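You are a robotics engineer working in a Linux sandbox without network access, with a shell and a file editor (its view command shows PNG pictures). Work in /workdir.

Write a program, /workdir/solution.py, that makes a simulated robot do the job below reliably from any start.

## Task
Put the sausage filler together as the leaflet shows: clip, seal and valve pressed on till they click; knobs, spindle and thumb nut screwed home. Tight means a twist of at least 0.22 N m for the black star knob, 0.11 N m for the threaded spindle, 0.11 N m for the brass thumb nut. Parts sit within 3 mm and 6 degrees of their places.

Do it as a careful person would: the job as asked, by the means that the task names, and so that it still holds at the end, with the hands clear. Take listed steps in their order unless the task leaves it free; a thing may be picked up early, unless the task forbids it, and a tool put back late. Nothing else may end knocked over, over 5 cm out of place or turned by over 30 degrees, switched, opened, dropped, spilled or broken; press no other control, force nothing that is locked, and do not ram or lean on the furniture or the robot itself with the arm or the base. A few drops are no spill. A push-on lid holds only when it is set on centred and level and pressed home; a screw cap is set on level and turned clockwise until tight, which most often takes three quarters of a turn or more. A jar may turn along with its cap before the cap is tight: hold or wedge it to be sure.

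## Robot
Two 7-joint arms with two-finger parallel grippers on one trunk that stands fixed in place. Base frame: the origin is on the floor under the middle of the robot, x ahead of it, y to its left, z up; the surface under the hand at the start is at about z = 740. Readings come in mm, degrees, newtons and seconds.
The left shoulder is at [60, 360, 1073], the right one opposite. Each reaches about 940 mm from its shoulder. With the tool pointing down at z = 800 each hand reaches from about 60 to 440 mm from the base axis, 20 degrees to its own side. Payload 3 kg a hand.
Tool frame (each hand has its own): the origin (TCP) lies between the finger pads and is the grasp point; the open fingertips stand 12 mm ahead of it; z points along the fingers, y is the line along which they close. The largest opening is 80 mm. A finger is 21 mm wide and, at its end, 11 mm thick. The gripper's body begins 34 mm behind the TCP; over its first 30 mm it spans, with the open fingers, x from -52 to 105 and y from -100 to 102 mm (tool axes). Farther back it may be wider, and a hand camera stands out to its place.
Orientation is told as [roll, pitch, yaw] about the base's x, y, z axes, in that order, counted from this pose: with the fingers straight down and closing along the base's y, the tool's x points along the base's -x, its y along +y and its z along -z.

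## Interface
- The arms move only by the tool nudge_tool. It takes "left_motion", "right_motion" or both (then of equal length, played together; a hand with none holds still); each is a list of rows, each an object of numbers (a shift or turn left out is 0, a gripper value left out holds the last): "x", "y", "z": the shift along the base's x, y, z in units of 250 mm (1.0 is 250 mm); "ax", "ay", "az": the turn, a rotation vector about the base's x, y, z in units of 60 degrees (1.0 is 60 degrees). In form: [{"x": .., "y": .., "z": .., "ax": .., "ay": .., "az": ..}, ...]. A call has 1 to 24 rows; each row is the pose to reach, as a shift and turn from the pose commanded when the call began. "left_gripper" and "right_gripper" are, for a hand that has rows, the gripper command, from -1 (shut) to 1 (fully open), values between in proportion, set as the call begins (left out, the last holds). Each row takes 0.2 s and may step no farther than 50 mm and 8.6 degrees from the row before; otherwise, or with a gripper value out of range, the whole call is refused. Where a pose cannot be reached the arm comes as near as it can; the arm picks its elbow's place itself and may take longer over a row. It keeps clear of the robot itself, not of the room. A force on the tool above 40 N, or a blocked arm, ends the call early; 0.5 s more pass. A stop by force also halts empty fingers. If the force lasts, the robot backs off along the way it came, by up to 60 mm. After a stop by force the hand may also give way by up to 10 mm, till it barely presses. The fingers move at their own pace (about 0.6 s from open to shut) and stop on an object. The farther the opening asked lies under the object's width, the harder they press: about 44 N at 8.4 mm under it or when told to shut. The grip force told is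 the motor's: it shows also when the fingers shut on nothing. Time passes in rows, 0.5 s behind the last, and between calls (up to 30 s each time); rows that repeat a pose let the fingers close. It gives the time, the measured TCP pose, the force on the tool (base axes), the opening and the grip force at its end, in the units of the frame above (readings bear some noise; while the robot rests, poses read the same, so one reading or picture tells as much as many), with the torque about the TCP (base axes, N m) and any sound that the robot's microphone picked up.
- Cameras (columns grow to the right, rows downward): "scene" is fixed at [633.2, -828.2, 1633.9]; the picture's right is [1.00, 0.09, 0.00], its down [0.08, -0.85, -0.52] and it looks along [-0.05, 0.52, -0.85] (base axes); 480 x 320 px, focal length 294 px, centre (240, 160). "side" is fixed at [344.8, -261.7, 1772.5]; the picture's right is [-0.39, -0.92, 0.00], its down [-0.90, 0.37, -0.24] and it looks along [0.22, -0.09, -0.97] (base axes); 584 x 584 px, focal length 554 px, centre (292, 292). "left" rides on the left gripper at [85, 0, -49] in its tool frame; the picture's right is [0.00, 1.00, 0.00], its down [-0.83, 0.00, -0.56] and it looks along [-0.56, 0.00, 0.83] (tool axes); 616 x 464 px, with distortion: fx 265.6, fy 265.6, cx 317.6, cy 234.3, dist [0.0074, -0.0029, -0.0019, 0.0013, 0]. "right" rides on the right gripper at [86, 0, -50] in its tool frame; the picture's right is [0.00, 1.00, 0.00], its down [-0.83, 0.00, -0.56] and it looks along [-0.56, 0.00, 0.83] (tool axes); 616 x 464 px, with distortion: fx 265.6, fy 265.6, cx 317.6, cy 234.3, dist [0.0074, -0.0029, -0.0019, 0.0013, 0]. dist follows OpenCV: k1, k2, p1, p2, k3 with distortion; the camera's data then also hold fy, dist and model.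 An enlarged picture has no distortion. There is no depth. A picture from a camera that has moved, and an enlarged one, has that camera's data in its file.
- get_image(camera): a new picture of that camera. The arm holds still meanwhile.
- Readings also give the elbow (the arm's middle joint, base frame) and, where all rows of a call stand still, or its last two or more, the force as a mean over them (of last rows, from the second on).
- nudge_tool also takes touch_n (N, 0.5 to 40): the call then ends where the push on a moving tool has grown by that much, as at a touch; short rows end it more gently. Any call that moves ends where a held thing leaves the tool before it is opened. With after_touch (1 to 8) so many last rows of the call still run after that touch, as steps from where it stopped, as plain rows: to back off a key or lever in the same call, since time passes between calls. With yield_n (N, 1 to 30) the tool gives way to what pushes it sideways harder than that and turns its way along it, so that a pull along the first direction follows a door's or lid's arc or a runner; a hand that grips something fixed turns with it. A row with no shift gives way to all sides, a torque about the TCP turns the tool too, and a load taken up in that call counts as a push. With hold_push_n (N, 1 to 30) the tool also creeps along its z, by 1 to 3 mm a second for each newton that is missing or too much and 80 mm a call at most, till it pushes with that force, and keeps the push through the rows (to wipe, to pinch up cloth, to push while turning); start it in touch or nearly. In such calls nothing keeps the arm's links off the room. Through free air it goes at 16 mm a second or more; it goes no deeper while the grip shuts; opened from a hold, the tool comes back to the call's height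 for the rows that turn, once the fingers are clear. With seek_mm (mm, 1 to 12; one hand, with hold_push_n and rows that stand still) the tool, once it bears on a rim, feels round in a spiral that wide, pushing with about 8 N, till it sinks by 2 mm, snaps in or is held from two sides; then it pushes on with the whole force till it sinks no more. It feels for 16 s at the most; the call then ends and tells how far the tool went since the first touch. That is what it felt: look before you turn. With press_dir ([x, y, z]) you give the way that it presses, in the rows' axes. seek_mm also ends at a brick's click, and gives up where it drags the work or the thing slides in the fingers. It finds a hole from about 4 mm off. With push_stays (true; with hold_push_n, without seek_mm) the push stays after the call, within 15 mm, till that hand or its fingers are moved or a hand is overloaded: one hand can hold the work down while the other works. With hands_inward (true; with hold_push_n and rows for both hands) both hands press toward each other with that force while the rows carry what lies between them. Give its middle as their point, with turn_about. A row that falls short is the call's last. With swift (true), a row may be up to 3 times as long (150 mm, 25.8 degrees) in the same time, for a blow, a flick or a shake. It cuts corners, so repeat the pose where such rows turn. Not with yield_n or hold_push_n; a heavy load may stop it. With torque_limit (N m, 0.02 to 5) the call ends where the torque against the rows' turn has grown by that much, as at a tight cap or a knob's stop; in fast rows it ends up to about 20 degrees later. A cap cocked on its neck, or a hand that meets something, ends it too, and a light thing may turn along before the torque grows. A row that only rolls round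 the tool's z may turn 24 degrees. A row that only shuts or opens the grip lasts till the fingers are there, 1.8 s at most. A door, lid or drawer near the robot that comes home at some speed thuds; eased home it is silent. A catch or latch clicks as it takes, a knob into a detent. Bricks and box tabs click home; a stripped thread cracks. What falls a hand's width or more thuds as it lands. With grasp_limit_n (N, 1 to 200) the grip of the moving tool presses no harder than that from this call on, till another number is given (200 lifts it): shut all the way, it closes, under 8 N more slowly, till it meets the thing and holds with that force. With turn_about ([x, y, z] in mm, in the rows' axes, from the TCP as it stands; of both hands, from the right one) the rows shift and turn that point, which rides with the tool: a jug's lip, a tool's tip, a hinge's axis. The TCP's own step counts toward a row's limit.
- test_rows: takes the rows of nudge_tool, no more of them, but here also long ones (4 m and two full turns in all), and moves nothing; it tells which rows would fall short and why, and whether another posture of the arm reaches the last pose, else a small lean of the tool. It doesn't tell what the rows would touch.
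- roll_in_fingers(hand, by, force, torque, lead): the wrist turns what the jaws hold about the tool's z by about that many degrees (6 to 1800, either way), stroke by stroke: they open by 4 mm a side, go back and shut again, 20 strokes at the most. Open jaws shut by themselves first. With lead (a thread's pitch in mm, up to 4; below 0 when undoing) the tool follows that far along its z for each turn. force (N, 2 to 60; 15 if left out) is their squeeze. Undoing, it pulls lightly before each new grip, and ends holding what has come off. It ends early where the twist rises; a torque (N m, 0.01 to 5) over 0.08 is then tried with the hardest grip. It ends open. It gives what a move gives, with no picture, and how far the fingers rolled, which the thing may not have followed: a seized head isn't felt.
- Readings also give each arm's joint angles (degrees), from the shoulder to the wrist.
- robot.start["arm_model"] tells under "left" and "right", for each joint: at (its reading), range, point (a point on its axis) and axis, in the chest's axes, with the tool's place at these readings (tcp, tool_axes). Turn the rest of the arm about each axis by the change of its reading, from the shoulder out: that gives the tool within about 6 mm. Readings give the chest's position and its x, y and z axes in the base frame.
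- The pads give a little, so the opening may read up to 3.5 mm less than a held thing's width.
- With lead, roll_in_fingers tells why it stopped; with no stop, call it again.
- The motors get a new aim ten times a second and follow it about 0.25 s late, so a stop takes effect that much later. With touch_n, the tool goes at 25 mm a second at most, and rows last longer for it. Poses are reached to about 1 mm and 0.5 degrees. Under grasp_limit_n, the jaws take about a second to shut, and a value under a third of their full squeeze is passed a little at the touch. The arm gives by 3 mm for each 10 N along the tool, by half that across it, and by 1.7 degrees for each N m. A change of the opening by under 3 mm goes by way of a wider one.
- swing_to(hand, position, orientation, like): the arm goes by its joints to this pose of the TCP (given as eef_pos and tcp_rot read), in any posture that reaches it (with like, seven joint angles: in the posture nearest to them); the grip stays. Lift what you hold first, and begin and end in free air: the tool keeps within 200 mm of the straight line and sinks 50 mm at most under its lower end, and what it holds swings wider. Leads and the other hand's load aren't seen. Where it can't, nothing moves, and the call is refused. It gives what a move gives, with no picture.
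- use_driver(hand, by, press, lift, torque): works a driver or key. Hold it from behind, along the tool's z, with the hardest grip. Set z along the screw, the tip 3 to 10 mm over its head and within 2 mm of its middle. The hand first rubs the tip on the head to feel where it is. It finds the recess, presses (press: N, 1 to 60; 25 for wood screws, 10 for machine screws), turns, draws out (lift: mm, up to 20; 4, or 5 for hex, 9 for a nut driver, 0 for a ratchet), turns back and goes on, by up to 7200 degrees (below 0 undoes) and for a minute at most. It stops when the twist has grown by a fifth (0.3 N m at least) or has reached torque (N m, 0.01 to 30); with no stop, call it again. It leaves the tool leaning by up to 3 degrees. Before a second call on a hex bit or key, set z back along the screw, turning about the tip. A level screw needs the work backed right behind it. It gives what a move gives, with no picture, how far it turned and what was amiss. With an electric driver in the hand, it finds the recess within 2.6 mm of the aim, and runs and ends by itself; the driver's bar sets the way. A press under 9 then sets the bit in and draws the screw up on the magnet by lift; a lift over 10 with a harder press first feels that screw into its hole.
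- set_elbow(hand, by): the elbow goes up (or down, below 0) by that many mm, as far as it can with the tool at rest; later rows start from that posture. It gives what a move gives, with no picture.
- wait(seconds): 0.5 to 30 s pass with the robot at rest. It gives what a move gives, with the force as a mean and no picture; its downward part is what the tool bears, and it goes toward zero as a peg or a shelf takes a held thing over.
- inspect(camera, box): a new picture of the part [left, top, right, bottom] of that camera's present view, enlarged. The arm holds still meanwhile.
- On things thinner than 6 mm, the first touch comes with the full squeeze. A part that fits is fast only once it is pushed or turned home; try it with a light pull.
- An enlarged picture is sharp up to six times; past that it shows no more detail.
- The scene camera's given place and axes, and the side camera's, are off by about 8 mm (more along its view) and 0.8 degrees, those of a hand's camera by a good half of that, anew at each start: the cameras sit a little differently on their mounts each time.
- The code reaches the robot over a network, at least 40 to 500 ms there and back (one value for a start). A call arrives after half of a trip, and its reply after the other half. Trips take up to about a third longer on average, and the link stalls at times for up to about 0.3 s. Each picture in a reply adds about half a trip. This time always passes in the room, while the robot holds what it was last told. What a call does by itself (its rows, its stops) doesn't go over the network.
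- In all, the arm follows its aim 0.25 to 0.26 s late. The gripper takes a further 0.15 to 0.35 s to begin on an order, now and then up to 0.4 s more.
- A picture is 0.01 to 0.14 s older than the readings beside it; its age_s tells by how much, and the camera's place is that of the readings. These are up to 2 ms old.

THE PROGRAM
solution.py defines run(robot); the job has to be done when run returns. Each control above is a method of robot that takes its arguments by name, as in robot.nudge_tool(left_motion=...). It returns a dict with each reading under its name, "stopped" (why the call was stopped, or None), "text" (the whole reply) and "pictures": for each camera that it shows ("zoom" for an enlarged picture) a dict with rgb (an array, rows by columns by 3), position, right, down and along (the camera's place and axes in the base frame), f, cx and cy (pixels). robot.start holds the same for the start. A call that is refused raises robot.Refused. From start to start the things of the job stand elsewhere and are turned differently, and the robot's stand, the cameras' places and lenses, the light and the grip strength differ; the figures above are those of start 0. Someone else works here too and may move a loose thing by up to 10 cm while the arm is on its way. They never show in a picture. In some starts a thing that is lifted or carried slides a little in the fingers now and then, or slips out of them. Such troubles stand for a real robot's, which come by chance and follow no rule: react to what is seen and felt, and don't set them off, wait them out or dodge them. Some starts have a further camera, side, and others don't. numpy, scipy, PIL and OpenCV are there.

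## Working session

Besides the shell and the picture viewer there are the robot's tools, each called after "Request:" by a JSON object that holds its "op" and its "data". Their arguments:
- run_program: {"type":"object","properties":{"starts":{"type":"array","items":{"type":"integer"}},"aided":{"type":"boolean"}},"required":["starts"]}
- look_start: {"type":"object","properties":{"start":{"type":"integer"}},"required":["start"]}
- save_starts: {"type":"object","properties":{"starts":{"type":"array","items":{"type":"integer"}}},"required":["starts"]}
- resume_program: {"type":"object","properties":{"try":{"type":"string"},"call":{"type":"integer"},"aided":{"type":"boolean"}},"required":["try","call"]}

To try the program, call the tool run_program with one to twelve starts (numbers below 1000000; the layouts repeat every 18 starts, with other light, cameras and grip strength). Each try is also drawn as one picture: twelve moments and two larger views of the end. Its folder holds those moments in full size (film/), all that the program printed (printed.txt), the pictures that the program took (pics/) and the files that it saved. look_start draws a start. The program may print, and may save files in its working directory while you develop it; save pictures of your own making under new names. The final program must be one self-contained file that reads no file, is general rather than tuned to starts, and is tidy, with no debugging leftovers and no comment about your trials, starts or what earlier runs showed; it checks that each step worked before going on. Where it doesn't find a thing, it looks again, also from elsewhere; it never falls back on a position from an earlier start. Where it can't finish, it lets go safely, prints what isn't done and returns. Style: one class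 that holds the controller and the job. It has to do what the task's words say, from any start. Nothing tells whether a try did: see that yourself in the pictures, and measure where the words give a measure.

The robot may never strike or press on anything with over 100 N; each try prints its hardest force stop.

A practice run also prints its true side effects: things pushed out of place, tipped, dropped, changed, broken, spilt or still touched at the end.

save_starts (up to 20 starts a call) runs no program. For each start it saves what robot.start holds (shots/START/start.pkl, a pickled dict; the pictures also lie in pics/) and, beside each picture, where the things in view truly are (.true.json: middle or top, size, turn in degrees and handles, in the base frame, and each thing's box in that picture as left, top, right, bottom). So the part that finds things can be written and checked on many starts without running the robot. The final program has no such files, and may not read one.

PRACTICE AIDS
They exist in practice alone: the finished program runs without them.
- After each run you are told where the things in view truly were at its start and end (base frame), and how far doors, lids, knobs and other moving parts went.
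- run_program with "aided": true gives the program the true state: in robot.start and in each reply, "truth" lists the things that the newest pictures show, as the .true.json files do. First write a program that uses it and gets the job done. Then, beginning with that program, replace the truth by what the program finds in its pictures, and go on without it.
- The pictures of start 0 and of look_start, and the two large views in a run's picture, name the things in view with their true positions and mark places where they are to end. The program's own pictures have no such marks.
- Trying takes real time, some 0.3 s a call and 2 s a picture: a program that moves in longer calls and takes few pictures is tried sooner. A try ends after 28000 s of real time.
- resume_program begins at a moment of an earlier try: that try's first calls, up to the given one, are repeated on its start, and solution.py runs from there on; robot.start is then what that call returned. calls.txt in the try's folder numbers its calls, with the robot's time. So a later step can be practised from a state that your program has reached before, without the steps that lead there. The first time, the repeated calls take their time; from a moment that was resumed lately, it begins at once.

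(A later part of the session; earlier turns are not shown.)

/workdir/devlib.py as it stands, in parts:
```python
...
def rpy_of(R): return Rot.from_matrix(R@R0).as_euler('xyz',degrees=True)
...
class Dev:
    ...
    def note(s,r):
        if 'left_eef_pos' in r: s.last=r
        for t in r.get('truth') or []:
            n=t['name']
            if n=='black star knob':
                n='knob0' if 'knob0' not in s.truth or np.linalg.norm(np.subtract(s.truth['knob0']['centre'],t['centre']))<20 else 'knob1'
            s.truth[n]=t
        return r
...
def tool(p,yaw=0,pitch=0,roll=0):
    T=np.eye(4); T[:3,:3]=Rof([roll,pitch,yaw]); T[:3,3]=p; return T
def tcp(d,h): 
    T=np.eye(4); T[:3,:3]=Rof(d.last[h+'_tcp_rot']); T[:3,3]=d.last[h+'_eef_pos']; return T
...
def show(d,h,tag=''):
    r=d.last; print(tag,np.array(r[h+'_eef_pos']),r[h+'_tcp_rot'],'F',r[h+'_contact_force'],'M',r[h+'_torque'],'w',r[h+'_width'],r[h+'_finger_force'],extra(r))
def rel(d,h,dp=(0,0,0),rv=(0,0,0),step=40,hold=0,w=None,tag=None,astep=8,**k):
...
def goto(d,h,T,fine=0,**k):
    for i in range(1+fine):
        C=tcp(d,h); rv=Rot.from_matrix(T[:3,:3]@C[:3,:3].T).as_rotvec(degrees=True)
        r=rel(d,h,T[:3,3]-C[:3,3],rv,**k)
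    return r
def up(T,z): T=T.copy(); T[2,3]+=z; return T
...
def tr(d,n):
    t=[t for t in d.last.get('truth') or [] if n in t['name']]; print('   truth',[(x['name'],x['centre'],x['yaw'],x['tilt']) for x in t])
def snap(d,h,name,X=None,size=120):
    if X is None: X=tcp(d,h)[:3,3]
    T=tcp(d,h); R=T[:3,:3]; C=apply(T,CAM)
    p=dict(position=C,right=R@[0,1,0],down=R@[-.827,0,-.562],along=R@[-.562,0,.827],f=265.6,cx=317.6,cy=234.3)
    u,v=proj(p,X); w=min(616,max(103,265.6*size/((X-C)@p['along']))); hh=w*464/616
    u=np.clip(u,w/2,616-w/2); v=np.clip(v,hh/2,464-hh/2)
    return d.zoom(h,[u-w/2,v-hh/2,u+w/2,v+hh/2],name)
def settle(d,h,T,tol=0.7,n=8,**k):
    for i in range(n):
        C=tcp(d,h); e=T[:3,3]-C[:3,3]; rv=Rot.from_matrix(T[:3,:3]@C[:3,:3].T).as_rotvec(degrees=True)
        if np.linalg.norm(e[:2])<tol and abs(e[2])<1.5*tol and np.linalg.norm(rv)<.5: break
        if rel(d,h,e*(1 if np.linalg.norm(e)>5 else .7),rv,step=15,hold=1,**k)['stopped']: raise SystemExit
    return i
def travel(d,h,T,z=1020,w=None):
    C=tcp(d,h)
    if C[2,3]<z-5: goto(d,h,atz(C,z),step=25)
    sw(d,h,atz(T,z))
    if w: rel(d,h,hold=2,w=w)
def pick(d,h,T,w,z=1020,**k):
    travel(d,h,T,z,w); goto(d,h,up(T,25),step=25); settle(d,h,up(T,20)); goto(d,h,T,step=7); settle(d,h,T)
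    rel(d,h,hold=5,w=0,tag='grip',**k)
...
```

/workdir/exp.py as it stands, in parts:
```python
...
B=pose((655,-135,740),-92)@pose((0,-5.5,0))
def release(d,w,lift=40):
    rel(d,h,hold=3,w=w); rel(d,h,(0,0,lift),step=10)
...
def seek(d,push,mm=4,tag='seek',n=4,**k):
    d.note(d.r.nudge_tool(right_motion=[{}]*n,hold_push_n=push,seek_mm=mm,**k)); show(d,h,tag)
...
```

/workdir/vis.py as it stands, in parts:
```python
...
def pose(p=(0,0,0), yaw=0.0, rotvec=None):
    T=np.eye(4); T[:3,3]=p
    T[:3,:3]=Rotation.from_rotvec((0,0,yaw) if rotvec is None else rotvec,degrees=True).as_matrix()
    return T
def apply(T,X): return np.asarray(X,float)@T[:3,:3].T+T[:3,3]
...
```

View /workdir/runs/015_start4/film.png

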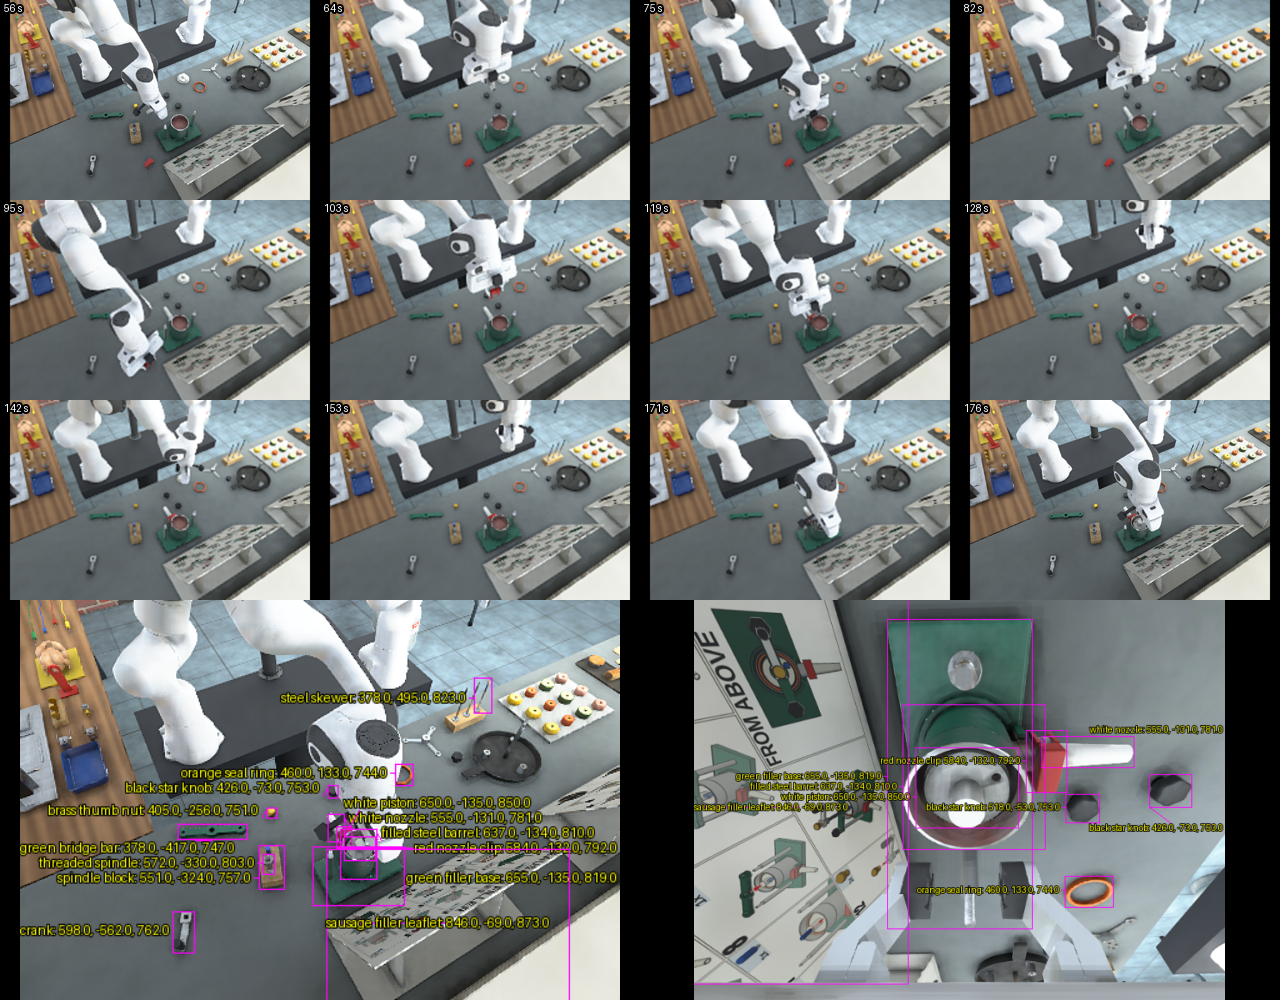

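```bash
cd /workdir && ls runs/002_start0 runs/003_start0 runs/004_start0 | grep -v pkl | tr '\n' ' '; cat mont.py; cat shots/4/pics/000_side.true.json | head -c 3000
```

```text
runs/002_start0: calls.txt film film.png pics printed.txt solution.py  runs/003_start0: calls.txt film film.png leaf.png leaf0.png leaf1.png leaf2.png leaf3.png leaf4.png leaf5.png leaf6.png leaf7.png leaf8.png pics printed.txt solution.py  runs/004_start0: bar_s0.png bar_top.png barrel_s0.png barrel_s1.png barrel_s2.png base_s0.png base_s1.png base_s2.png calls.txt clip_s0.png clip_s1.png clip_s2.png crank_s0.png crank_s1.png crank_top.png film film.png knob_s0.png knob_top.png noz_s0.png noz_s1.png noz_top.png nut_s0.png nut_top.png pics pis_s0.png pis_s1.png pis_top.png printed.txt ring_s0.png ring_top.png solution.py spin_s0.png spin_s1.png spin_s2.png spin_top.png valve_s0.png valve_s1.png valve_top.png import sys
from PIL import Image, ImageDraw
def mont(files,cols,out='m.png',scale=1,rot=0):
    ims=[Image.open(f).convert('RGB').rotate(rot) for f in files]
    ims=[i.resize((int(i.width*scale),int(i.height*scale)),Image.LANCZOS) for i in ims]
    w=max(i.width for i in ims);h=max(i.height for i in ims)
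    W=Image.new('RGB',(w*cols,h*((len(ims)+cols-1)//cols)))
    for k,i in enumerate(ims):
        ImageDraw.Draw(i).text((3,3),files[k].split('/')[-1],fill=(255,255,0))
        W.paste(i,((k%cols)*w,(k//cols)*h))
    W.save(out)
if __name__=='__main__':
    mont(sys.argv[4:],int(sys.argv[1]),scale=float(sys.argv[2]),rot=int(sys.argv[3]))
{"time_s": 0.0, "things": [{"name": "green filler base", "centre": [655.0, -135.0, 819.0], "size": [200.0, 113.0, 158.0], "yaw": -92.0, "tilt": 0, "foot_top_z": [740.0, 898.0], "box": [324, 248, 420, 351]}, {"name": "filled steel barrel", "centre": [626.0, 86.0, 790.0], "size": [80.0, 106.0, 100.0], "yaw": -161.0, "tilt": 0, "foot_top_z": [740.0, 840.0], "box": [296, 262, 339, 314]}, {"name": "white nozzle", "centre": [480.0, -177.0, 754.0], "size": [33.0, 33.0, 103.0], "yaw": 98.0, "tilt": 97, "foot_top_z": [731.0, 776.0], "box": [270, 328, 304, 360]}, {"name": "white piston", "centre": [357.0, 84.0, 760.0], "size": [73.0, 73.0, 40.0], "yaw": -1.0, "tilt": 0, "foot_top_z": [740.0, 780.0], "box": [178, 297, 214, 322]}, {"name": "green bridge bar", "centre": [378.0, -417.0, 747.0], "size": [176.0, 33.0, 14.0], "yaw": -114.0, "tilt": 0, "foot_top_z": [740.0, 754.0], "box": [240, 381, 282, 451]}, {"name": "crank", "centre": [598.0, -562.0, 762.0], "size": [88.0, 24.0, 45.0], "yaw": -27.0, "tilt": 0, "foot_top_z": [740.0, 785.0], "box": [436, 411, 519, 453]}, {"name": "red nozzle clip", "centre": [719.0, -333.0, 764.0], "size": [38.0, 18.0, 48.0], "yaw": 108.0, "tilt": 0, "foot_top_z": [740.0, 788.0], "box": [443, 337, 471, 373]}, {"name": "orange seal ring", "centre": [460.0, 133.0, 744.0], "size": [73.0, 73.0, 9.0], "yaw": 25.0, "tilt": 0, "foot_top_z": [740.0, 749.0], "box": [223, 300, 256, 312]}, {"name": "blue air valve", "centre": [522.0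, -314.0, 781.0], "size": [12.0, 12.0, 30.0], "yaw": -108.0, "tilt": 0, "foot_top_z": [766.0, 796.0], "box": [334, 341, 342, 357]}, {"name": "black star knob", "centre": [426.0, -73.0, 753.0], "size": [35.0, 35.0, 26.0], "yaw": -1.0, "tilt": 0, "foot_top_z": [740.0, 766.0], "box": [235, 321, 253, 337]}, {"name": "black star knob", "centre": [518.0, -53.0, 753.0], "size": [35.0, 35.0, 26.0], "yaw": -99.0, "tilt": 0, "foot_top_z": [740.0, 766.0], "box": [278, 314, 297, 330]}, {"name": "threaded spindle", "centre": [572.0, -330.0, 803.0], "size": [23.0, 23.0, 118.0], "yaw": -108.0, "tilt": 0, "foot_top_z": [744.0, 861.0], "box": [365, 301, 382, 358]}, {"name": "brass thumb nut", "centre": [405.0, -256.0, 751.0], "size": [25.0, 25.0, 22.0], "yaw": -111.0, "tilt": 0, "foot_top_z": [740.0, 762.0], "box": [246, 356, 263, 373]}, {"name": "spindle block", "centre": [551.0, -324.0, 757.0], "size": [50.0, 96.0, 34.0], "yaw": -108.0, "tilt": 0, "foot_top_z": [740.0, 774.0], "box": [325, 351, 391, 384]}, {"name": "black crown knob", "centre": [498.0, 315.0, 753.0], "size": [33.0, 33.0, 26.0], "yaw": -90.0, "tilt": 0, "foot_top_z": [740.0, 766.0], "box": [233, 278, 246, 290]}, {"name": "three-armed crown", "centre": [403.0, 285.0, 749.0], "size": [126.0, 111.0, 18.0], "yaw": -90.0, "tilt": 0, "foot_top_z": [740.0, 758.0], "box": [179, 287, 227, 302]}]}
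```

View /workdir/runs/003_start0/leaf.png

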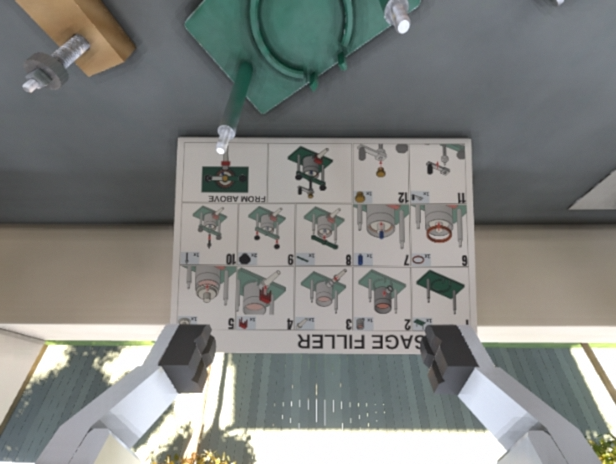

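```bash
cd /workdir && python mont.py 3 0.8 0 runs/003_start0/leaf[0-8].png
```

```text
(no output)
```

View /workdir/m.png

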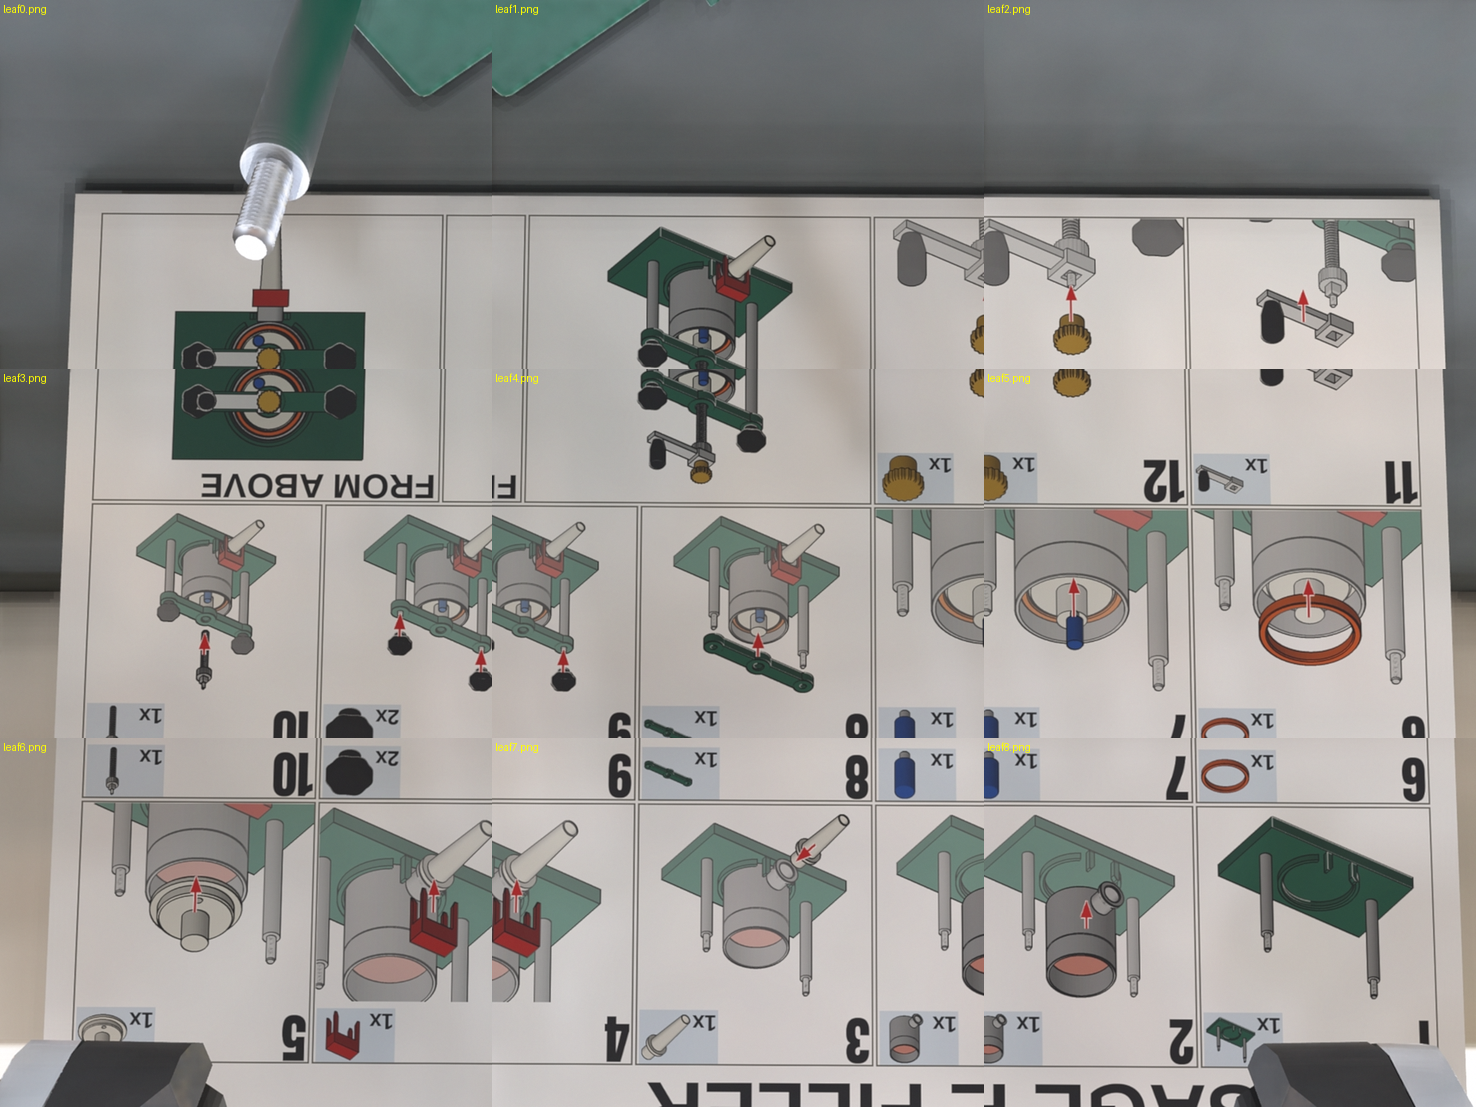

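```bash
cd /workdir && cat >> exp.py <<'EOF'
def zb(d): return round(tcp(d,h)[2,3]-740,1)
def seal(d):
    C=pose((460,133,740),0); G=tool((0,0,16),88)
    pick(d,h,C@G,80)
    rel(d,h,(0,0,30),step=8,hold=3,tag='lifted'); snap(d,h,'s1',size=130); tr(d,'seal')
    T=B@pose((0,0,115),180)@tool((0,0,16),0)
    travel(d,h,T); goto(d,h,up(T,40),step=20); settle(d,h,up(T,22)); snap(d,h,'s2',apply(B,(0,0,125)),size=130); tr(d,'seal')
    rel(d,h,(0,0,-30),step=2,touch_n=5,tag='touch'); print(tcp(d,h)[:3,3]-T[:3,3],zb(d))
    snap(d,h,'s3',apply(B,(0,0,115)),size=130); tr(d,'seal')
    release(d,80,25);snap(d,h,'s4',apply(B,(0,0,110)),size=130); tr(d,'seal')
    rel(d,h,hold=3,w=44); settle(d,h,up(T,8))
    rel(d,h,(0,0,-30),step=2,touch_n=5,tag='touch'); print(tcp(d,h)[:3,3]-T[:3,3],zb(d))
    snap(d,h,'s5',apply(B,(0,0,110)),size=130); tr(d,'seal')
    rel(d,h,(0,0,-20),step=1,touch_n=25,tag='press'); print(tcp(d,h)[:3,3]-T[:3,3],zb(d))
    snap(d,h,'s6',apply(B,(0,0,110)),size=130); tr(d,'seal')
    rel(d,h,(0,0,60),step=10)
EOF
cat > solution.py <<'EOF'
import sys; sys.path.insert(0,'/workdir')
from exp import *
def run(robot):
    d=Dev(robot)
    seal(d)
EOF
```

```text
(no output)
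```

Request:
{"op": "resume_program", "data": {"try": "015_start4", "call": 111, "aided": true}}

```text
start 4: the program ran to its end; ended at 225 s after 36 calls; force stops 0; side effects: none; picture: runs/016_start4/film.png
truly, at the start (base frame, mm): green filler base middle [655.0, -135.0, 819.0], turned -92.0 degrees; filled steel barrel middle [626.0, 86.0, 790.0], turned -161.0 degrees; white nozzle middle [480.0, -177.0, 754.0], turned 98.0 degrees; white piston middle [357.0, 84.0, 760.0], turned -1.0 degrees; green bridge bar middle [378.0, -417.0, 747.0], turned -114.0 degrees; crank middle [598.0, -562.0, 762.0], turned -27.0 degrees; red nozzle clip middle [719.0, -333.0, 764.0], turned 108.0 degrees; orange seal ring middle [460.0, 133.0, 744.0], turned 25.0 degrees; blue air valve middle [522.0, -314.0, 781.0], turned -108.0 degrees; black star knob middle [426.0, -73.0, 753.0], turned -1.0 degrees; black star knob middle [518.0, -53.0, 753.0], turned -99.0 degrees; threaded spindle middle [572.0, -330.0, 803.0], turned -108.0 degrees; brass thumb nut middle [405.0, -256.0, 751.0], turned -111.0 degrees; spindle block middle [551.0, -324.0, 757.0], turned -108.0 degrees; black crown knob middle [498.0, 315.0, 753.0], turned -90.0 degrees; three-armed crown middle [403.0, 285.0, 749.0], turned -90.0 degrees
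truly, at the end (base frame, mm): green filler base middle [655.0, -135.0, 819.0], turned -92.0 degrees; filled steel barrel middle [637.0, -134.0, 810.0], turned -92.0 degrees; white nozzle middle [555.0, -131.0, 781.0], turned 47.0 degrees; white piston middle [650.0, -135.0, 850.0], turned -153.0 degrees; green bridge bar middle [378.0, -417.0, 747.0], turned -114.0 degrees; crank middle [598.0, -562.0, 762.0], turned -27.0 degrees; red nozzle clip middle [584.0, -132.0, 792.0], turned 88.0 degrees; orange seal ring middle [650.0, -135.0, 841.0], turned 25.0 degrees; blue air valve middle [522.0, -314.0, 781.0], turned -108.0 degrees; black star knob middle [426.0, -73.0, 753.0], turned -1.0 degrees; black star knob middle [518.0, -53.0, 753.0], turned -99.0 degrees; threaded spindle middle [572.0, -330.0, 803.0], turned -108.0 degrees; brass thumb nut middle [405.0, -256.0, 751.0], turned -111.0 degrees; sausage filler leaflet middle [846.0, -69.0, 873.0], turned -90.0 degrees; spindle block middle [551.0, -324.0, 757.0], turned -108.0 degrees; steel skewer middle [378.0, 495.0, 823.0], turned -90.0 degrees
grip [460.3 133.3 756.6] [-0.1, 0.3, 88.0] F [-0.2, 1.2, -0.5] M [0.0, -0.01, -0.02] w 72.6 31.1 
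lifted [459.6 131.7 786.5] [-0.1, 0.3, 88.0] F [-1.0, -0.3, -0.6] M [0.02, -0.01, 0.03] w 72.6 31.2 
   truth [('orange seal ring', [460.0, 133.0, 776.0], 25.0, 0)]
   truth [('orange seal ring', [650.0, -134.0, 882.0], 25.0, 0)]
touch [ 651.6 -134.8  876.3] [0.1, 0.0, 88.0] F [0.0, 0.1, 1.6] M [0.02, 0.01, -0.01] w 72.6 30.8 stopped in row 11 (right hand): the force on the tool changed by as much as was asked; the commanded pose now lies on the row's line, as far along as the tool got
[2.1  0.01 5.3 ] 136.3
   truth [('orange seal ring', [651.0, -135.0, 865.0], 25.0, 0)]
   truth [('orange seal ring', [650.0, -135.0, 842.0], 25.0, 0)]
touch [ 649.8 -134.3  856.3] [0.0, 0.0, 88.0] F [0.5, -0.1, 0.0] M [0.01, -0.01, -0.03] w 44.1 0.0 heard: snap | stopped in row 13 (right hand): the force on the tool changed by as much as was asked; the commanded pose now lies on the row's line, as far along as the tool got
[  0.3    0.51 -14.7 ] 116.3
   truth [('orange seal ring', [650.0, -135.0, 841.0], 25.0, 0)]
press [ 649.3 -134.6  857.4] [-0.2, 0.1, 88.0] F [-0.4, -1.2, 2.0] M [0.01, 0.01, -0.02] w 44.1 0.6 stopped in row 13 (right hand): the force on the tool changed by as much as was asked; the commanded pose now lies on the row's line, as far along as the tool got
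[ -0.2    0.21 -13.6 ] 117.4
   truth [('orange seal ring', [650.0, -135.0, 841.0], 25.0, 0)]
```

```bash
cd /workdir && python mont.py 3 0.8 0 runs/016_start4/s[1-6].png; tail -1 runs/016_start4/calls.txt
```

```text
147 224.4 s nudge_tool
```

View /workdir/m.png

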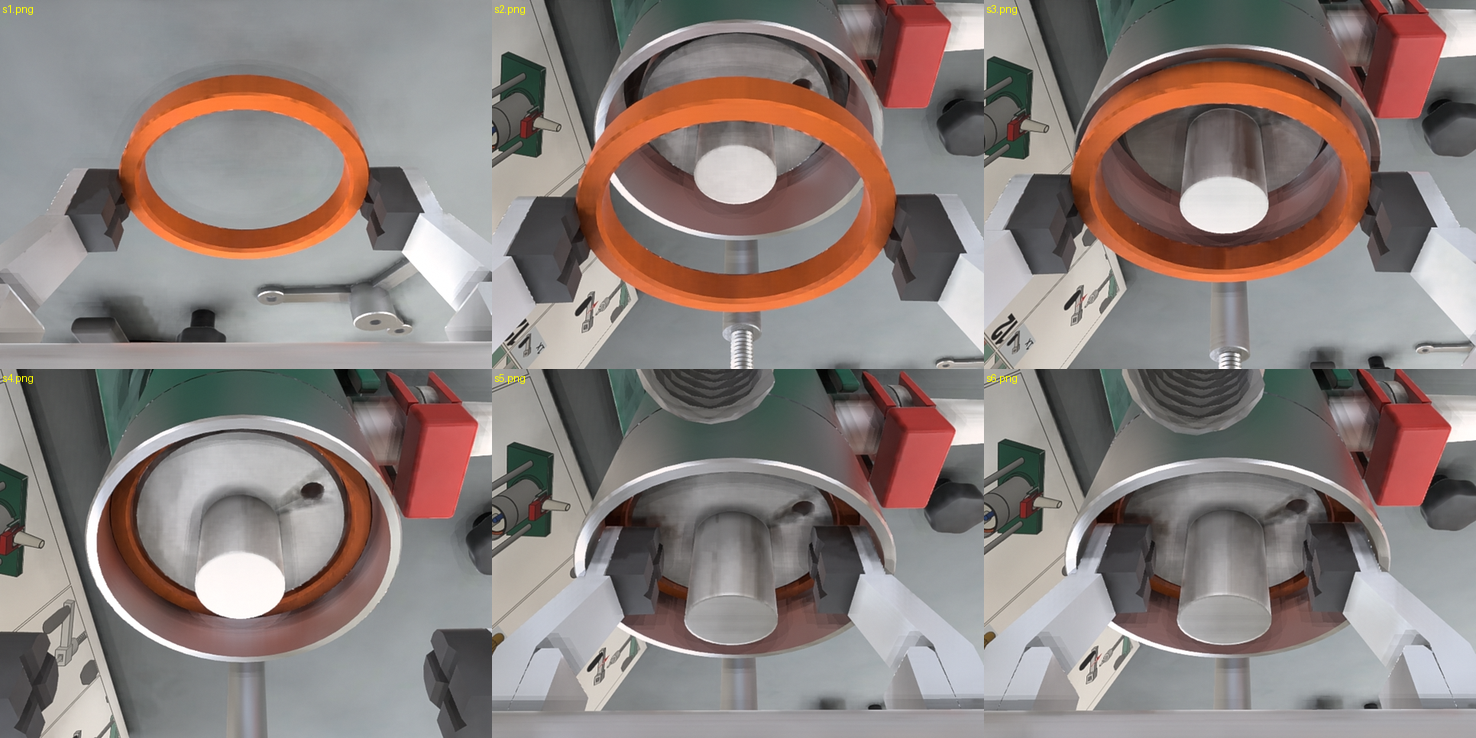

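```bash
cd /workdir && cat >> exp.py <<'EOF'
def valve(d):
    C=pose((522,-314,796),-108); G=tool((0,0,5),0)
    pick(d,h,C@G,30)
    rel(d,h,(0,0,30),step=5,hold=3,tag='lifted'); snap(d,h,'v1',size=80); tr(d,'valve')
    T=B@pose((0,0,125),-61)@pose((22.5,0,0))@G
    print(rpy_of(T[:3,:3]))
    travel(d,h,T); goto(d,h,up(T,40),step=20); settle(d,h,up(T,16)); snap(d,h,'v2',apply(T,(0,0,35)),size=80); tr(d,'valve')
    rel(d,h,(0,0,-24),step=1.5,touch_n=4,tag='touch'); print(tcp(d,h)[:3,3]-T[:3,3],zb(d))
    snap(d,h,'v3',apply(T,(0,0,25)),size=80); tr(d,'valve')
    if tcp(d,h)[2,3]-T[2,3]>5: seek(d,10); print(tcp(d,h)[:3,3]-T[:3,3]); tr(d,'valve')
    release(d,17,25);snap(d,h,'v4',apply(T,(0,0,25)),size=80); tr(d,'valve')
    rel(d,h,hold=3,w=0); T=T@pose((-4,0,0)); settle(d,h,up(T,18))
    rel(d,h,(0,0,-24),step=1.5,touch_n=10,tag='touch'); print(tcp(d,h)[:3,3]-T[:3,3],zb(d))
    snap(d,h,'v5',apply(T,(0,0,25)),size=80); tr(d,'valve')
    rel(d,h,(0,0,60),step=10)
def bar(d):
    C=pose((378,-417,740),-114+180); G=tool((0,0,14),0)
    pick(d,h,C@G,56)
    rel(d,h,(0,0,30),step=8,hold=3,tag='lifted'); snap(d,h,'g1',size=250); tr(d,'bar')
    T=B@pose((0,0,134),180)@G
    travel(d,h,T); goto(d,h,up(T,50),step=20); settle(d,h,up(T,32)); snap(d,h,'g2',size=250); tr(d,'bar')
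    rel(d,h,(0,0,-40),step=2,touch_n=5,tag='touch'); print(tcp(d,h)[:3,3]-T[:3,3],zb(d))
    if tcp(d,h)[2,3]-T[2,3]>5: seek(d,10); print(tcp(d,h)[:3,3]-T[:3,3])
    snap(d,h,'g3',size=250); tr(d,'bar')
    release(d,50,60);snap(d,h,'g4',T[:3,3],size=250); tr(d,'bar')
EOF
cat > solution.py <<'EOF'
import sys; sys.path.insert(0,'/workdir')
from exp import *
def run(robot):
    d=Dev(robot)
    valve(d); bar(d)
EOF
```

```text
(no output)
```

Request:
{"op": "resume_program", "data": {"try": "016_start4", "call": 147, "aided": true}}

```text
start 4: the program ran to its end; ended at 237 s after 5 calls; force stops 1, the hardest at 55 N; side effects: fl spindle is still touched; picture: runs/017_start4/film.png
truly, at the start (base frame, mm): green filler base middle [655.0, -135.0, 819.0], turned -92.0 degrees; filled steel barrel middle [626.0, 86.0, 790.0], turned -161.0 degrees; white nozzle middle [480.0, -177.0, 754.0], turned 98.0 degrees; white piston middle [357.0, 84.0, 760.0], turned -1.0 degrees; green bridge bar middle [378.0, -417.0, 747.0], turned -114.0 degrees; crank middle [598.0, -562.0, 762.0], turned -27.0 degrees; red nozzle clip middle [719.0, -333.0, 764.0], turned 108.0 degrees; orange seal ring middle [460.0, 133.0, 744.0], turned 25.0 degrees; blue air valve middle [522.0, -314.0, 781.0], turned -108.0 degrees; black star knob middle [426.0, -73.0, 753.0], turned -1.0 degrees; black star knob middle [518.0, -53.0, 753.0], turned -99.0 degrees; threaded spindle middle [572.0, -330.0, 803.0], turned -108.0 degrees; brass thumb nut middle [405.0, -256.0, 751.0], turned -111.0 degrees; spindle block middle [551.0, -324.0, 757.0], turned -108.0 degrees; black crown knob middle [498.0, 315.0, 753.0], turned -90.0 degrees; three-armed crown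 middle [403.0, 285.0, 749.0], turned -90.0 degrees
truly, at the end (base frame, mm): green filler base middle [655.0, -135.0, 819.0], turned -92.0 degrees; filled steel barrel middle [637.0, -134.0, 810.0], turned -92.0 degrees; white nozzle middle [555.0, -131.0, 781.0], turned 51.0 degrees; white piston middle [651.0, -135.0, 850.0], turned -153.0 degrees; green bridge bar middle [378.0, -417.0, 747.0], turned -114.0 degrees; crank middle [598.0, -562.0, 762.0], turned -27.0 degrees; red nozzle clip middle [584.0, -132.0, 792.0], turned 88.0 degrees; orange seal ring middle [651.0, -135.0, 841.0], turned 25.0 degrees; blue air valve middle [522.0, -314.0, 781.0], turned -108.0 degrees; black star knob middle [426.0, -73.0, 753.0], turned -1.0 degrees; black star knob middle [518.0, -53.0, 753.0], turned -99.0 degrees; threaded spindle middle [572.0, -331.0, 803.0], turned -108.0 degrees; brass thumb nut middle [405.0, -256.0, 751.0], turned -111.0 degrees; spindle block middle [551.0, -324.0, 757.0], turned -108.0 degrees; steel skewer middle [378.0, 495.0, 823.0], turned -90.0 degrees; steel skewer middle [378.0, 450.0, 823.0], turned -90.0 degrees
 [ 529.1 -311.8  833.5] [4.0, 0.2, -108.1] F [0.7, 1.3, 5.2] M [-0.13, -0.08, 0.0] w 29.9 0.1 stops so far: 1, the hardest at 55 N | stopped in row 2 (right hand): the force on the tool passed its limit at 55 N (the readings are from after the stop); the commanded pose is now the measured one
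```

```bash
cd /workdir && sed -i 's/C=pose((522,-314,796),-108); G=tool((0,0,5),0)/C=pose((522,-314,796),-108-90); G=tool((0,0,5),0)/' exp.py && python - <<'EOF'
import numpy as np
from devlib import *
print(tool((0,0,0),-198)[:3,0], (572-522,-330+314))
EOF
```

```text
[ 0.95 -0.31  0.  ] (50, -16)
```

Request:
{"op": "resume_program", "data": {"try": "016_start4", "call": 147, "aided": true}}

```text
start 4: the program ran to its end; ended at 328 s after 72 calls; force stops 0; side effects: none; picture: runs/018_start4/film.png
truly, at the start (base frame, mm): green filler base middle [655.0, -135.0, 819.0], turned -92.0 degrees; filled steel barrel middle [626.0, 86.0, 790.0], turned -161.0 degrees; white nozzle middle [480.0, -177.0, 754.0], turned 98.0 degrees; white piston middle [357.0, 84.0, 760.0], turned -1.0 degrees; green bridge bar middle [378.0, -417.0, 747.0], turned -114.0 degrees; crank middle [598.0, -562.0, 762.0], turned -27.0 degrees; red nozzle clip middle [719.0, -333.0, 764.0], turned 108.0 degrees; orange seal ring middle [460.0, 133.0, 744.0], turned 25.0 degrees; blue air valve middle [522.0, -314.0, 781.0], turned -108.0 degrees; black star knob middle [426.0, -73.0, 753.0], turned -1.0 degrees; black star knob middle [518.0, -53.0, 753.0], turned -99.0 degrees; threaded spindle middle [572.0, -330.0, 803.0], turned -108.0 degrees; brass thumb nut middle [405.0, -256.0, 751.0], turned -111.0 degrees; spindle block middle [551.0, -324.0, 757.0], turned -108.0 degrees; black crown knob middle [498.0, 315.0, 753.0], turned -90.0 degrees; three-armed crown middle [403.0, 285.0, 749.0], turned -90.0 degrees
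truly, at the end (base frame, mm): green filler base middle [655.0, -135.0, 819.0], turned -92.0 degrees; filled steel barrel middle [637.0, -134.0, 810.0], turned -92.0 degrees; white nozzle middle [555.0, -131.0, 781.0], turned 53.0 degrees; white piston middle [651.0, -134.0, 850.0], turned -154.0 degrees; green bridge bar middle [650.0, -135.0, 881.0], turned -92.0 degrees; crank middle [598.0, -562.0, 762.0], turned -27.0 degrees; red nozzle clip middle [584.0, -132.0, 792.0], turned 88.0 degrees; orange seal ring middle [651.0, -134.0, 841.0], turned 24.0 degrees; blue air valve middle [630.0, -144.0, 852.0], turned -64.0 degrees; black star knob middle [426.0, -73.0, 753.0], turned -1.0 degrees; black star knob middle [518.0, -53.0, 753.0], turned -99.0 degrees; threaded spindle middle [572.0, -330.0, 803.0], turned -108.0 degrees; brass thumb nut middle [405.0, -256.0, 751.0], turned -111.0 degrees; sausage filler leaflet middle [846.0, -69.0, 873.0], turned -90.0 degrees; spindle block middle [551.0, -323.0, 757.0], turned -108.0 degrees; steel skewer middle [378.0, 495.0, 823.0], turned -90.0 degrees
grip [ 521.6 -313.6  801.2] [-0.2, 0.1, 162.3] F [0.1, 0.1, -0.4] M [-0.01, 0.01, 0.0] w 10.5 31.0 
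lifted [ 521.8 -313.7  831.8] [-0.2, 0.1, 162.3] F [0.4, 0.5, 0.2] M [0.0, 0.02, 0.02] w 10.5 30.9 
   truth [('blue air valve', [522.0, -313.0, 811.0], -108.0, 1)]
[   0.    0. -153.]
   truth [('blue air valve', [629.0, -144.0, 865.0], -64.0, 1)]
touch [ 629.2 -145.8  877.7] [0.1, -0.2, -153.1] F [0.0, 0.3, -0.9] M [-0.02, 0.02, 0.0] w 10.4 31.0 stopped in row 8 (right hand): the force on the tool changed by as much as was asked; the commanded pose now lies on the row's line, as far along as the tool got
[-0.26 -0.78  7.7 ] 137.7
   truth [('blue air valve', [630.0, -144.0, 857.0], -64.0, 0)]
seek [ 629.2 -144.5  872.3] [0.2, 0.1, -153.0] F [0.1, -0.3, -0.1] M [-0.03, -0.01, -0.01] w 10.4 30.9 the right tool went since the first touch: [0.0, 0.1, -3.7] | heard: snap | stopped in row 4 (right hand): it sank and bears again, or is held from two sides; the commanded pose is now the measured one
[-0.26  0.52  2.3 ]
   truth [('blue air valve', [630.0, -144.0, 852.0], -64.0, 1)]
   truth [('blue air valve', [630.0, -144.0, 852.0], -64.0, 1)]
touch [ 626.8 -146.7  878.4] [0.2, 0.1, -153.0] F [0.0, 0.0, 1.8] M [0.01, 0.01, 0.0] w 0.0 21.7 stopped in row 11 (right hand): the force on the tool changed by as much as was asked; the commanded pose now lies on the row's line, as far along as the tool got
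[0.91 0.14 8.4 ] 138.4
   truth [('blue air valve', [630.0, -144.0, 852.0], -64.0, 0)]
grip [ 377.8 -416.9  754.7] [0.0, 0.2, 66.1] F [-0.3, 0.9, -0.2] M [0.01, 0.0, -0.02] w 32.5 30.8 
lifted [ 377.6 -417.4  785.2] [-0.1, 0.2, 66.1] F [-0.6, 0.1, -1.2] M [0.01, 0.02, 0.02] w 32.5 31.3 
   truth [('filled steel barrel', [637.0, -134.0, 810.0], -92.0, 0), ('green bridge bar', [378.0, -417.0, 777.0], -114.0, 0)]
   truth [('filled steel barrel', [637.0, -134.0, 810.0], -92.0, 0), ('green bridge bar', [649.0, -135.0, 912.0], -92.0, 0)]
touch [ 650.4 -135.   888.7] [0.1, 0.0, 88.1] F [-1.4, 0.4, 0.1] M [0.18, 0.02, 0.05] w 32.5 30.9 stopped in row 18 (right hand): the force on the tool changed by as much as was asked; the commanded pose now lies on the row's line, as far along as the tool got
[ 0.9  -0.19  0.7 ] 148.7
   truth [('filled steel barrel', [637.0, -134.0, 810.0], -92.0, 0), ('green bridge bar', [650.0, -135.0, 881.0], -92.0, 0)]
   truth [('filled steel barrel', [637.0, -134.0, 810.0], -92.0, 0), ('green bridge bar', [650.0, -135.0, 881.0], -92.0, 0)]
```

```bash
cd /workdir && python mont.py 3 0.8 0 runs/018_start4/v[1-5].png runs/018_start4/g[1-4].png; tail -1 runs/018_start4/calls.txt
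```

```text
219 327.5 s inspect
```

View /workdir/m.png

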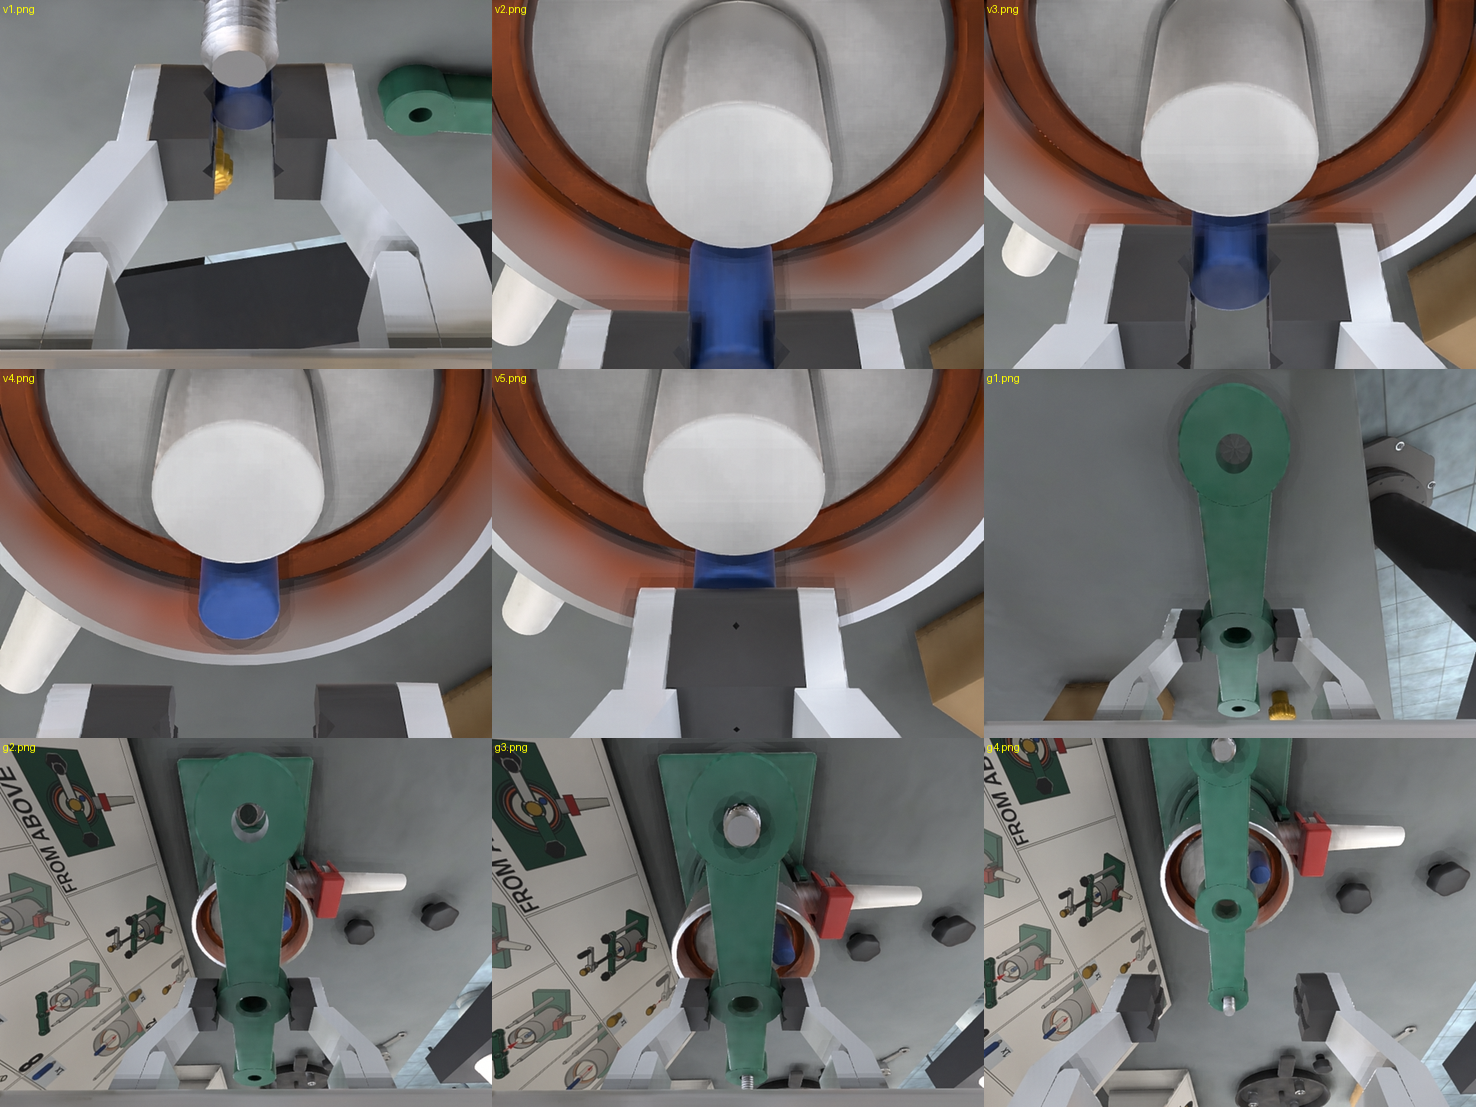

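```bash
cd /workdir && cat >> exp.py <<'EOF'
def roll(d,by,tag='roll',**k):
    t=d.last['time']; d.note(d.r.roll_in_fingers(hand=h,by=by,**k)); show(d,h,tag+' %.0fs'%(d.last['time']-t))
def knob(d,xy,yaw,side):
    C=pose((*xy,740),yaw); G=tool((0,0,22),0)
    pick(d,h,C@G,56)
    rel(d,h,(0,0,30),step=8,hold=3,tag='lifted'); snap(d,h,'k1',size=80); tr(d,'star')
    T=B@pose((75*side,0,148),90)@G
    travel(d,h,T); goto(d,h,up(T,40),step=20); settle(d,h,up(T,18)); snap(d,h,'k2',apply(T,(0,0,22)),size=80); tr(d,'star')
    rel(d,h,(0,0,-24),step=1.5,touch_n=4,tag='touch'); print(tcp(d,h)[:3,3]-T[:3,3],zb(d))
    snap(d,h,'k3',apply(T,(0,0,22)),size=80); tr(d,'star')
    return T
def screw(d,name,lead,torque,n=6,by=360):
    for i in range(n):
        roll(d,by,lead=lead,torque=torque); tr(d,name)
        snap(d,h,'r%d'%i,size=80)
EOF
cat > solution.py <<'EOF'
import sys; sys.path.insert(0,'/workdir')
from exp import *
def run(robot):
    d=Dev(robot)
    knob(d,(518,-53),-99+90,1); screw(d,'star',1.25,.3,n=4)
EOF
```

```text
(no output)
```

Request:
{"op": "resume_program", "data": {"try": "018_start4", "call": 219, "aided": true}}

```text
start 4: the program ran to its end; ended at 486 s after 34 calls; force stops 0; side effects: none; picture: runs/019_start4/film.png
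truly, at the start (base frame, mm): green filler base middle [655.0, -135.0, 819.0], turned -92.0 degrees; filled steel barrel middle [626.0, 86.0, 790.0], turned -161.0 degrees; white nozzle middle [480.0, -177.0, 754.0], turned 98.0 degrees; white piston middle [357.0, 84.0, 760.0], turned -1.0 degrees; green bridge bar middle [378.0, -417.0, 747.0], turned -114.0 degrees; crank middle [598.0, -562.0, 762.0], turned -27.0 degrees; red nozzle clip middle [719.0, -333.0, 764.0], turned 108.0 degrees; orange seal ring middle [460.0, 133.0, 744.0], turned 25.0 degrees; blue air valve middle [522.0, -314.0, 781.0], turned -108.0 degrees; black star knob middle [426.0, -73.0, 753.0], turned -1.0 degrees; black star knob middle [518.0, -53.0, 753.0], turned -99.0 degrees; threaded spindle middle [572.0, -330.0, 803.0], turned -108.0 degrees; brass thumb nut middle [405.0, -256.0, 751.0], turned -111.0 degrees; spindle block middle [551.0, -324.0, 757.0], turned -108.0 degrees; black crown knob middle [498.0, 315.0, 753.0], turned -90.0 degrees; three-armed crown middle [403.0, 285.0, 749.0], turned -90.0 degrees
truly, at the end (base frame, mm): green filler base middle [655.0, -135.0, 819.0], turned -92.0 degrees; filled steel barrel middle [637.0, -134.0, 810.0], turned -92.0 degrees; white nozzle middle [555.0, -131.0, 781.0], turned 65.0 degrees; white piston middle [651.0, -134.0, 850.0], turned -153.0 degrees; green bridge bar middle [650.0, -135.0, 881.0], turned -92.0 degrees; crank middle [598.0, -562.0, 762.0], turned -27.0 degrees; red nozzle clip middle [584.0, -132.0, 792.0], turned 88.0 degrees; orange seal ring middle [651.0, -134.0, 841.0], turned 24.0 degrees; blue air valve middle [631.0, -145.0, 852.0], turned -64.0 degrees; black star knob middle [426.0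, -73.0, 753.0], turned -1.0 degrees; black star knob middle [647.0, -210.0, 903.0], turned -93.0 degrees; threaded spindle middle [571.0, -330.0, 803.0], turned -108.0 degrees; brass thumb nut middle [405.0, -256.0, 751.0], turned -111.0 degrees; spindle block middle [551.0, -324.0, 757.0], turned -108.0 degrees; sausage filler leaflet middle [846.0, -69.0, 873.0], turned -90.0 degrees; steel skewer middle [378.0, 495.0, 823.0], turned -90.0 degrees
grip [518.5 -53.2 761.8] [0.0, 0.4, -9.1] F [0.3, -0.6, 0.1] M [-0.01, 0.01, -0.03] w 33.8 31.2 
lifted [517.3 -54.  791.8] [0.0, 0.4, -9.1] F [-0.7, -0.3, -0.3] M [0.0, 0.0, 0.01] w 33.8 30.9 
   truth [('black star knob', [426.0, -73.0, 753.0], -1.0, 0), ('black star knob', [517.0, -53.0, 782.0], -99.0, 0)]
   truth [('black star knob', [426.0, -73.0, 753.0], -1.0, 0), ('black star knob', [647.0, -209.0, 919.0], -91.0, 0)]
touch [ 648.3 -210.5  916.9] [-0.2, -0.1, -1.8] F [-0.5, -0.6, 0.3] M [0.05, 0.0, 0.02] w 33.8 30.5 stopped in row 9 (right hand): the force on the tool changed by as much as was asked; the commanded pose now lies on the row's line, as far along as the tool got
[ 1.41 -0.74  6.9 ] 176.9
   truth [('black star knob', [426.0, -73.0, 753.0], -1.0, 0), ('black star knob', [647.0, -210.0, 908.0], -91.0, 0)]
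roll 30s [ 647.7 -209.4  917. ] [-0.6, 0.2, -2.2] F [0.2, 0.8, -0.5] M [-0.04, 0.0, 0.03] w 52.0 0.0 fingers rolled: 360.0 | strokes: 4
   truth [('black star knob', [426.0, -73.0, 753.0], -1.0, 0), ('black star knob', [647.0, -210.0, 907.0], -91.0, 0)]
roll 31s [ 646.6 -210.1  916.1] [-0.9, 0.0, -2.4] F [0.3, -1.1, -0.4] M [-0.01, -0.01, 0.0] w 52.0 0.0 fingers rolled: 360.0 | strokes: 4
   truth [('black star knob', [426.0, -73.0, 753.0], -1.0, 0), ('black star knob', [647.0, -210.0, 906.0], -92.0, 0)]
roll 32s [ 646.9 -210.4  915.8] [-1.3, 0.1, -3.0] F [0.8, 0.0, -0.4] M [-0.02, -0.03, 0.02] w 52.2 0.1 fingers rolled: 360.0 | strokes: 4
   truth [('black star knob', [426.0, -73.0, 753.0], -1.0, 0), ('black star knob', [647.0, -210.0, 905.0], -92.0, 0)]
roll 30s [ 647.3 -210.2  914.4] [-2.6, -0.5, -3.1] F [0.8, 0.0, -0.3] M [-0.01, 0.0, 0.03] w 52.3 0.1 fingers rolled: 360.0 | strokes: 4
   truth [('black star knob', [426.0, -73.0, 753.0], -1.0, 0), ('black star knob', [647.0, -210.0, 903.0], -93.0, 0)]
```

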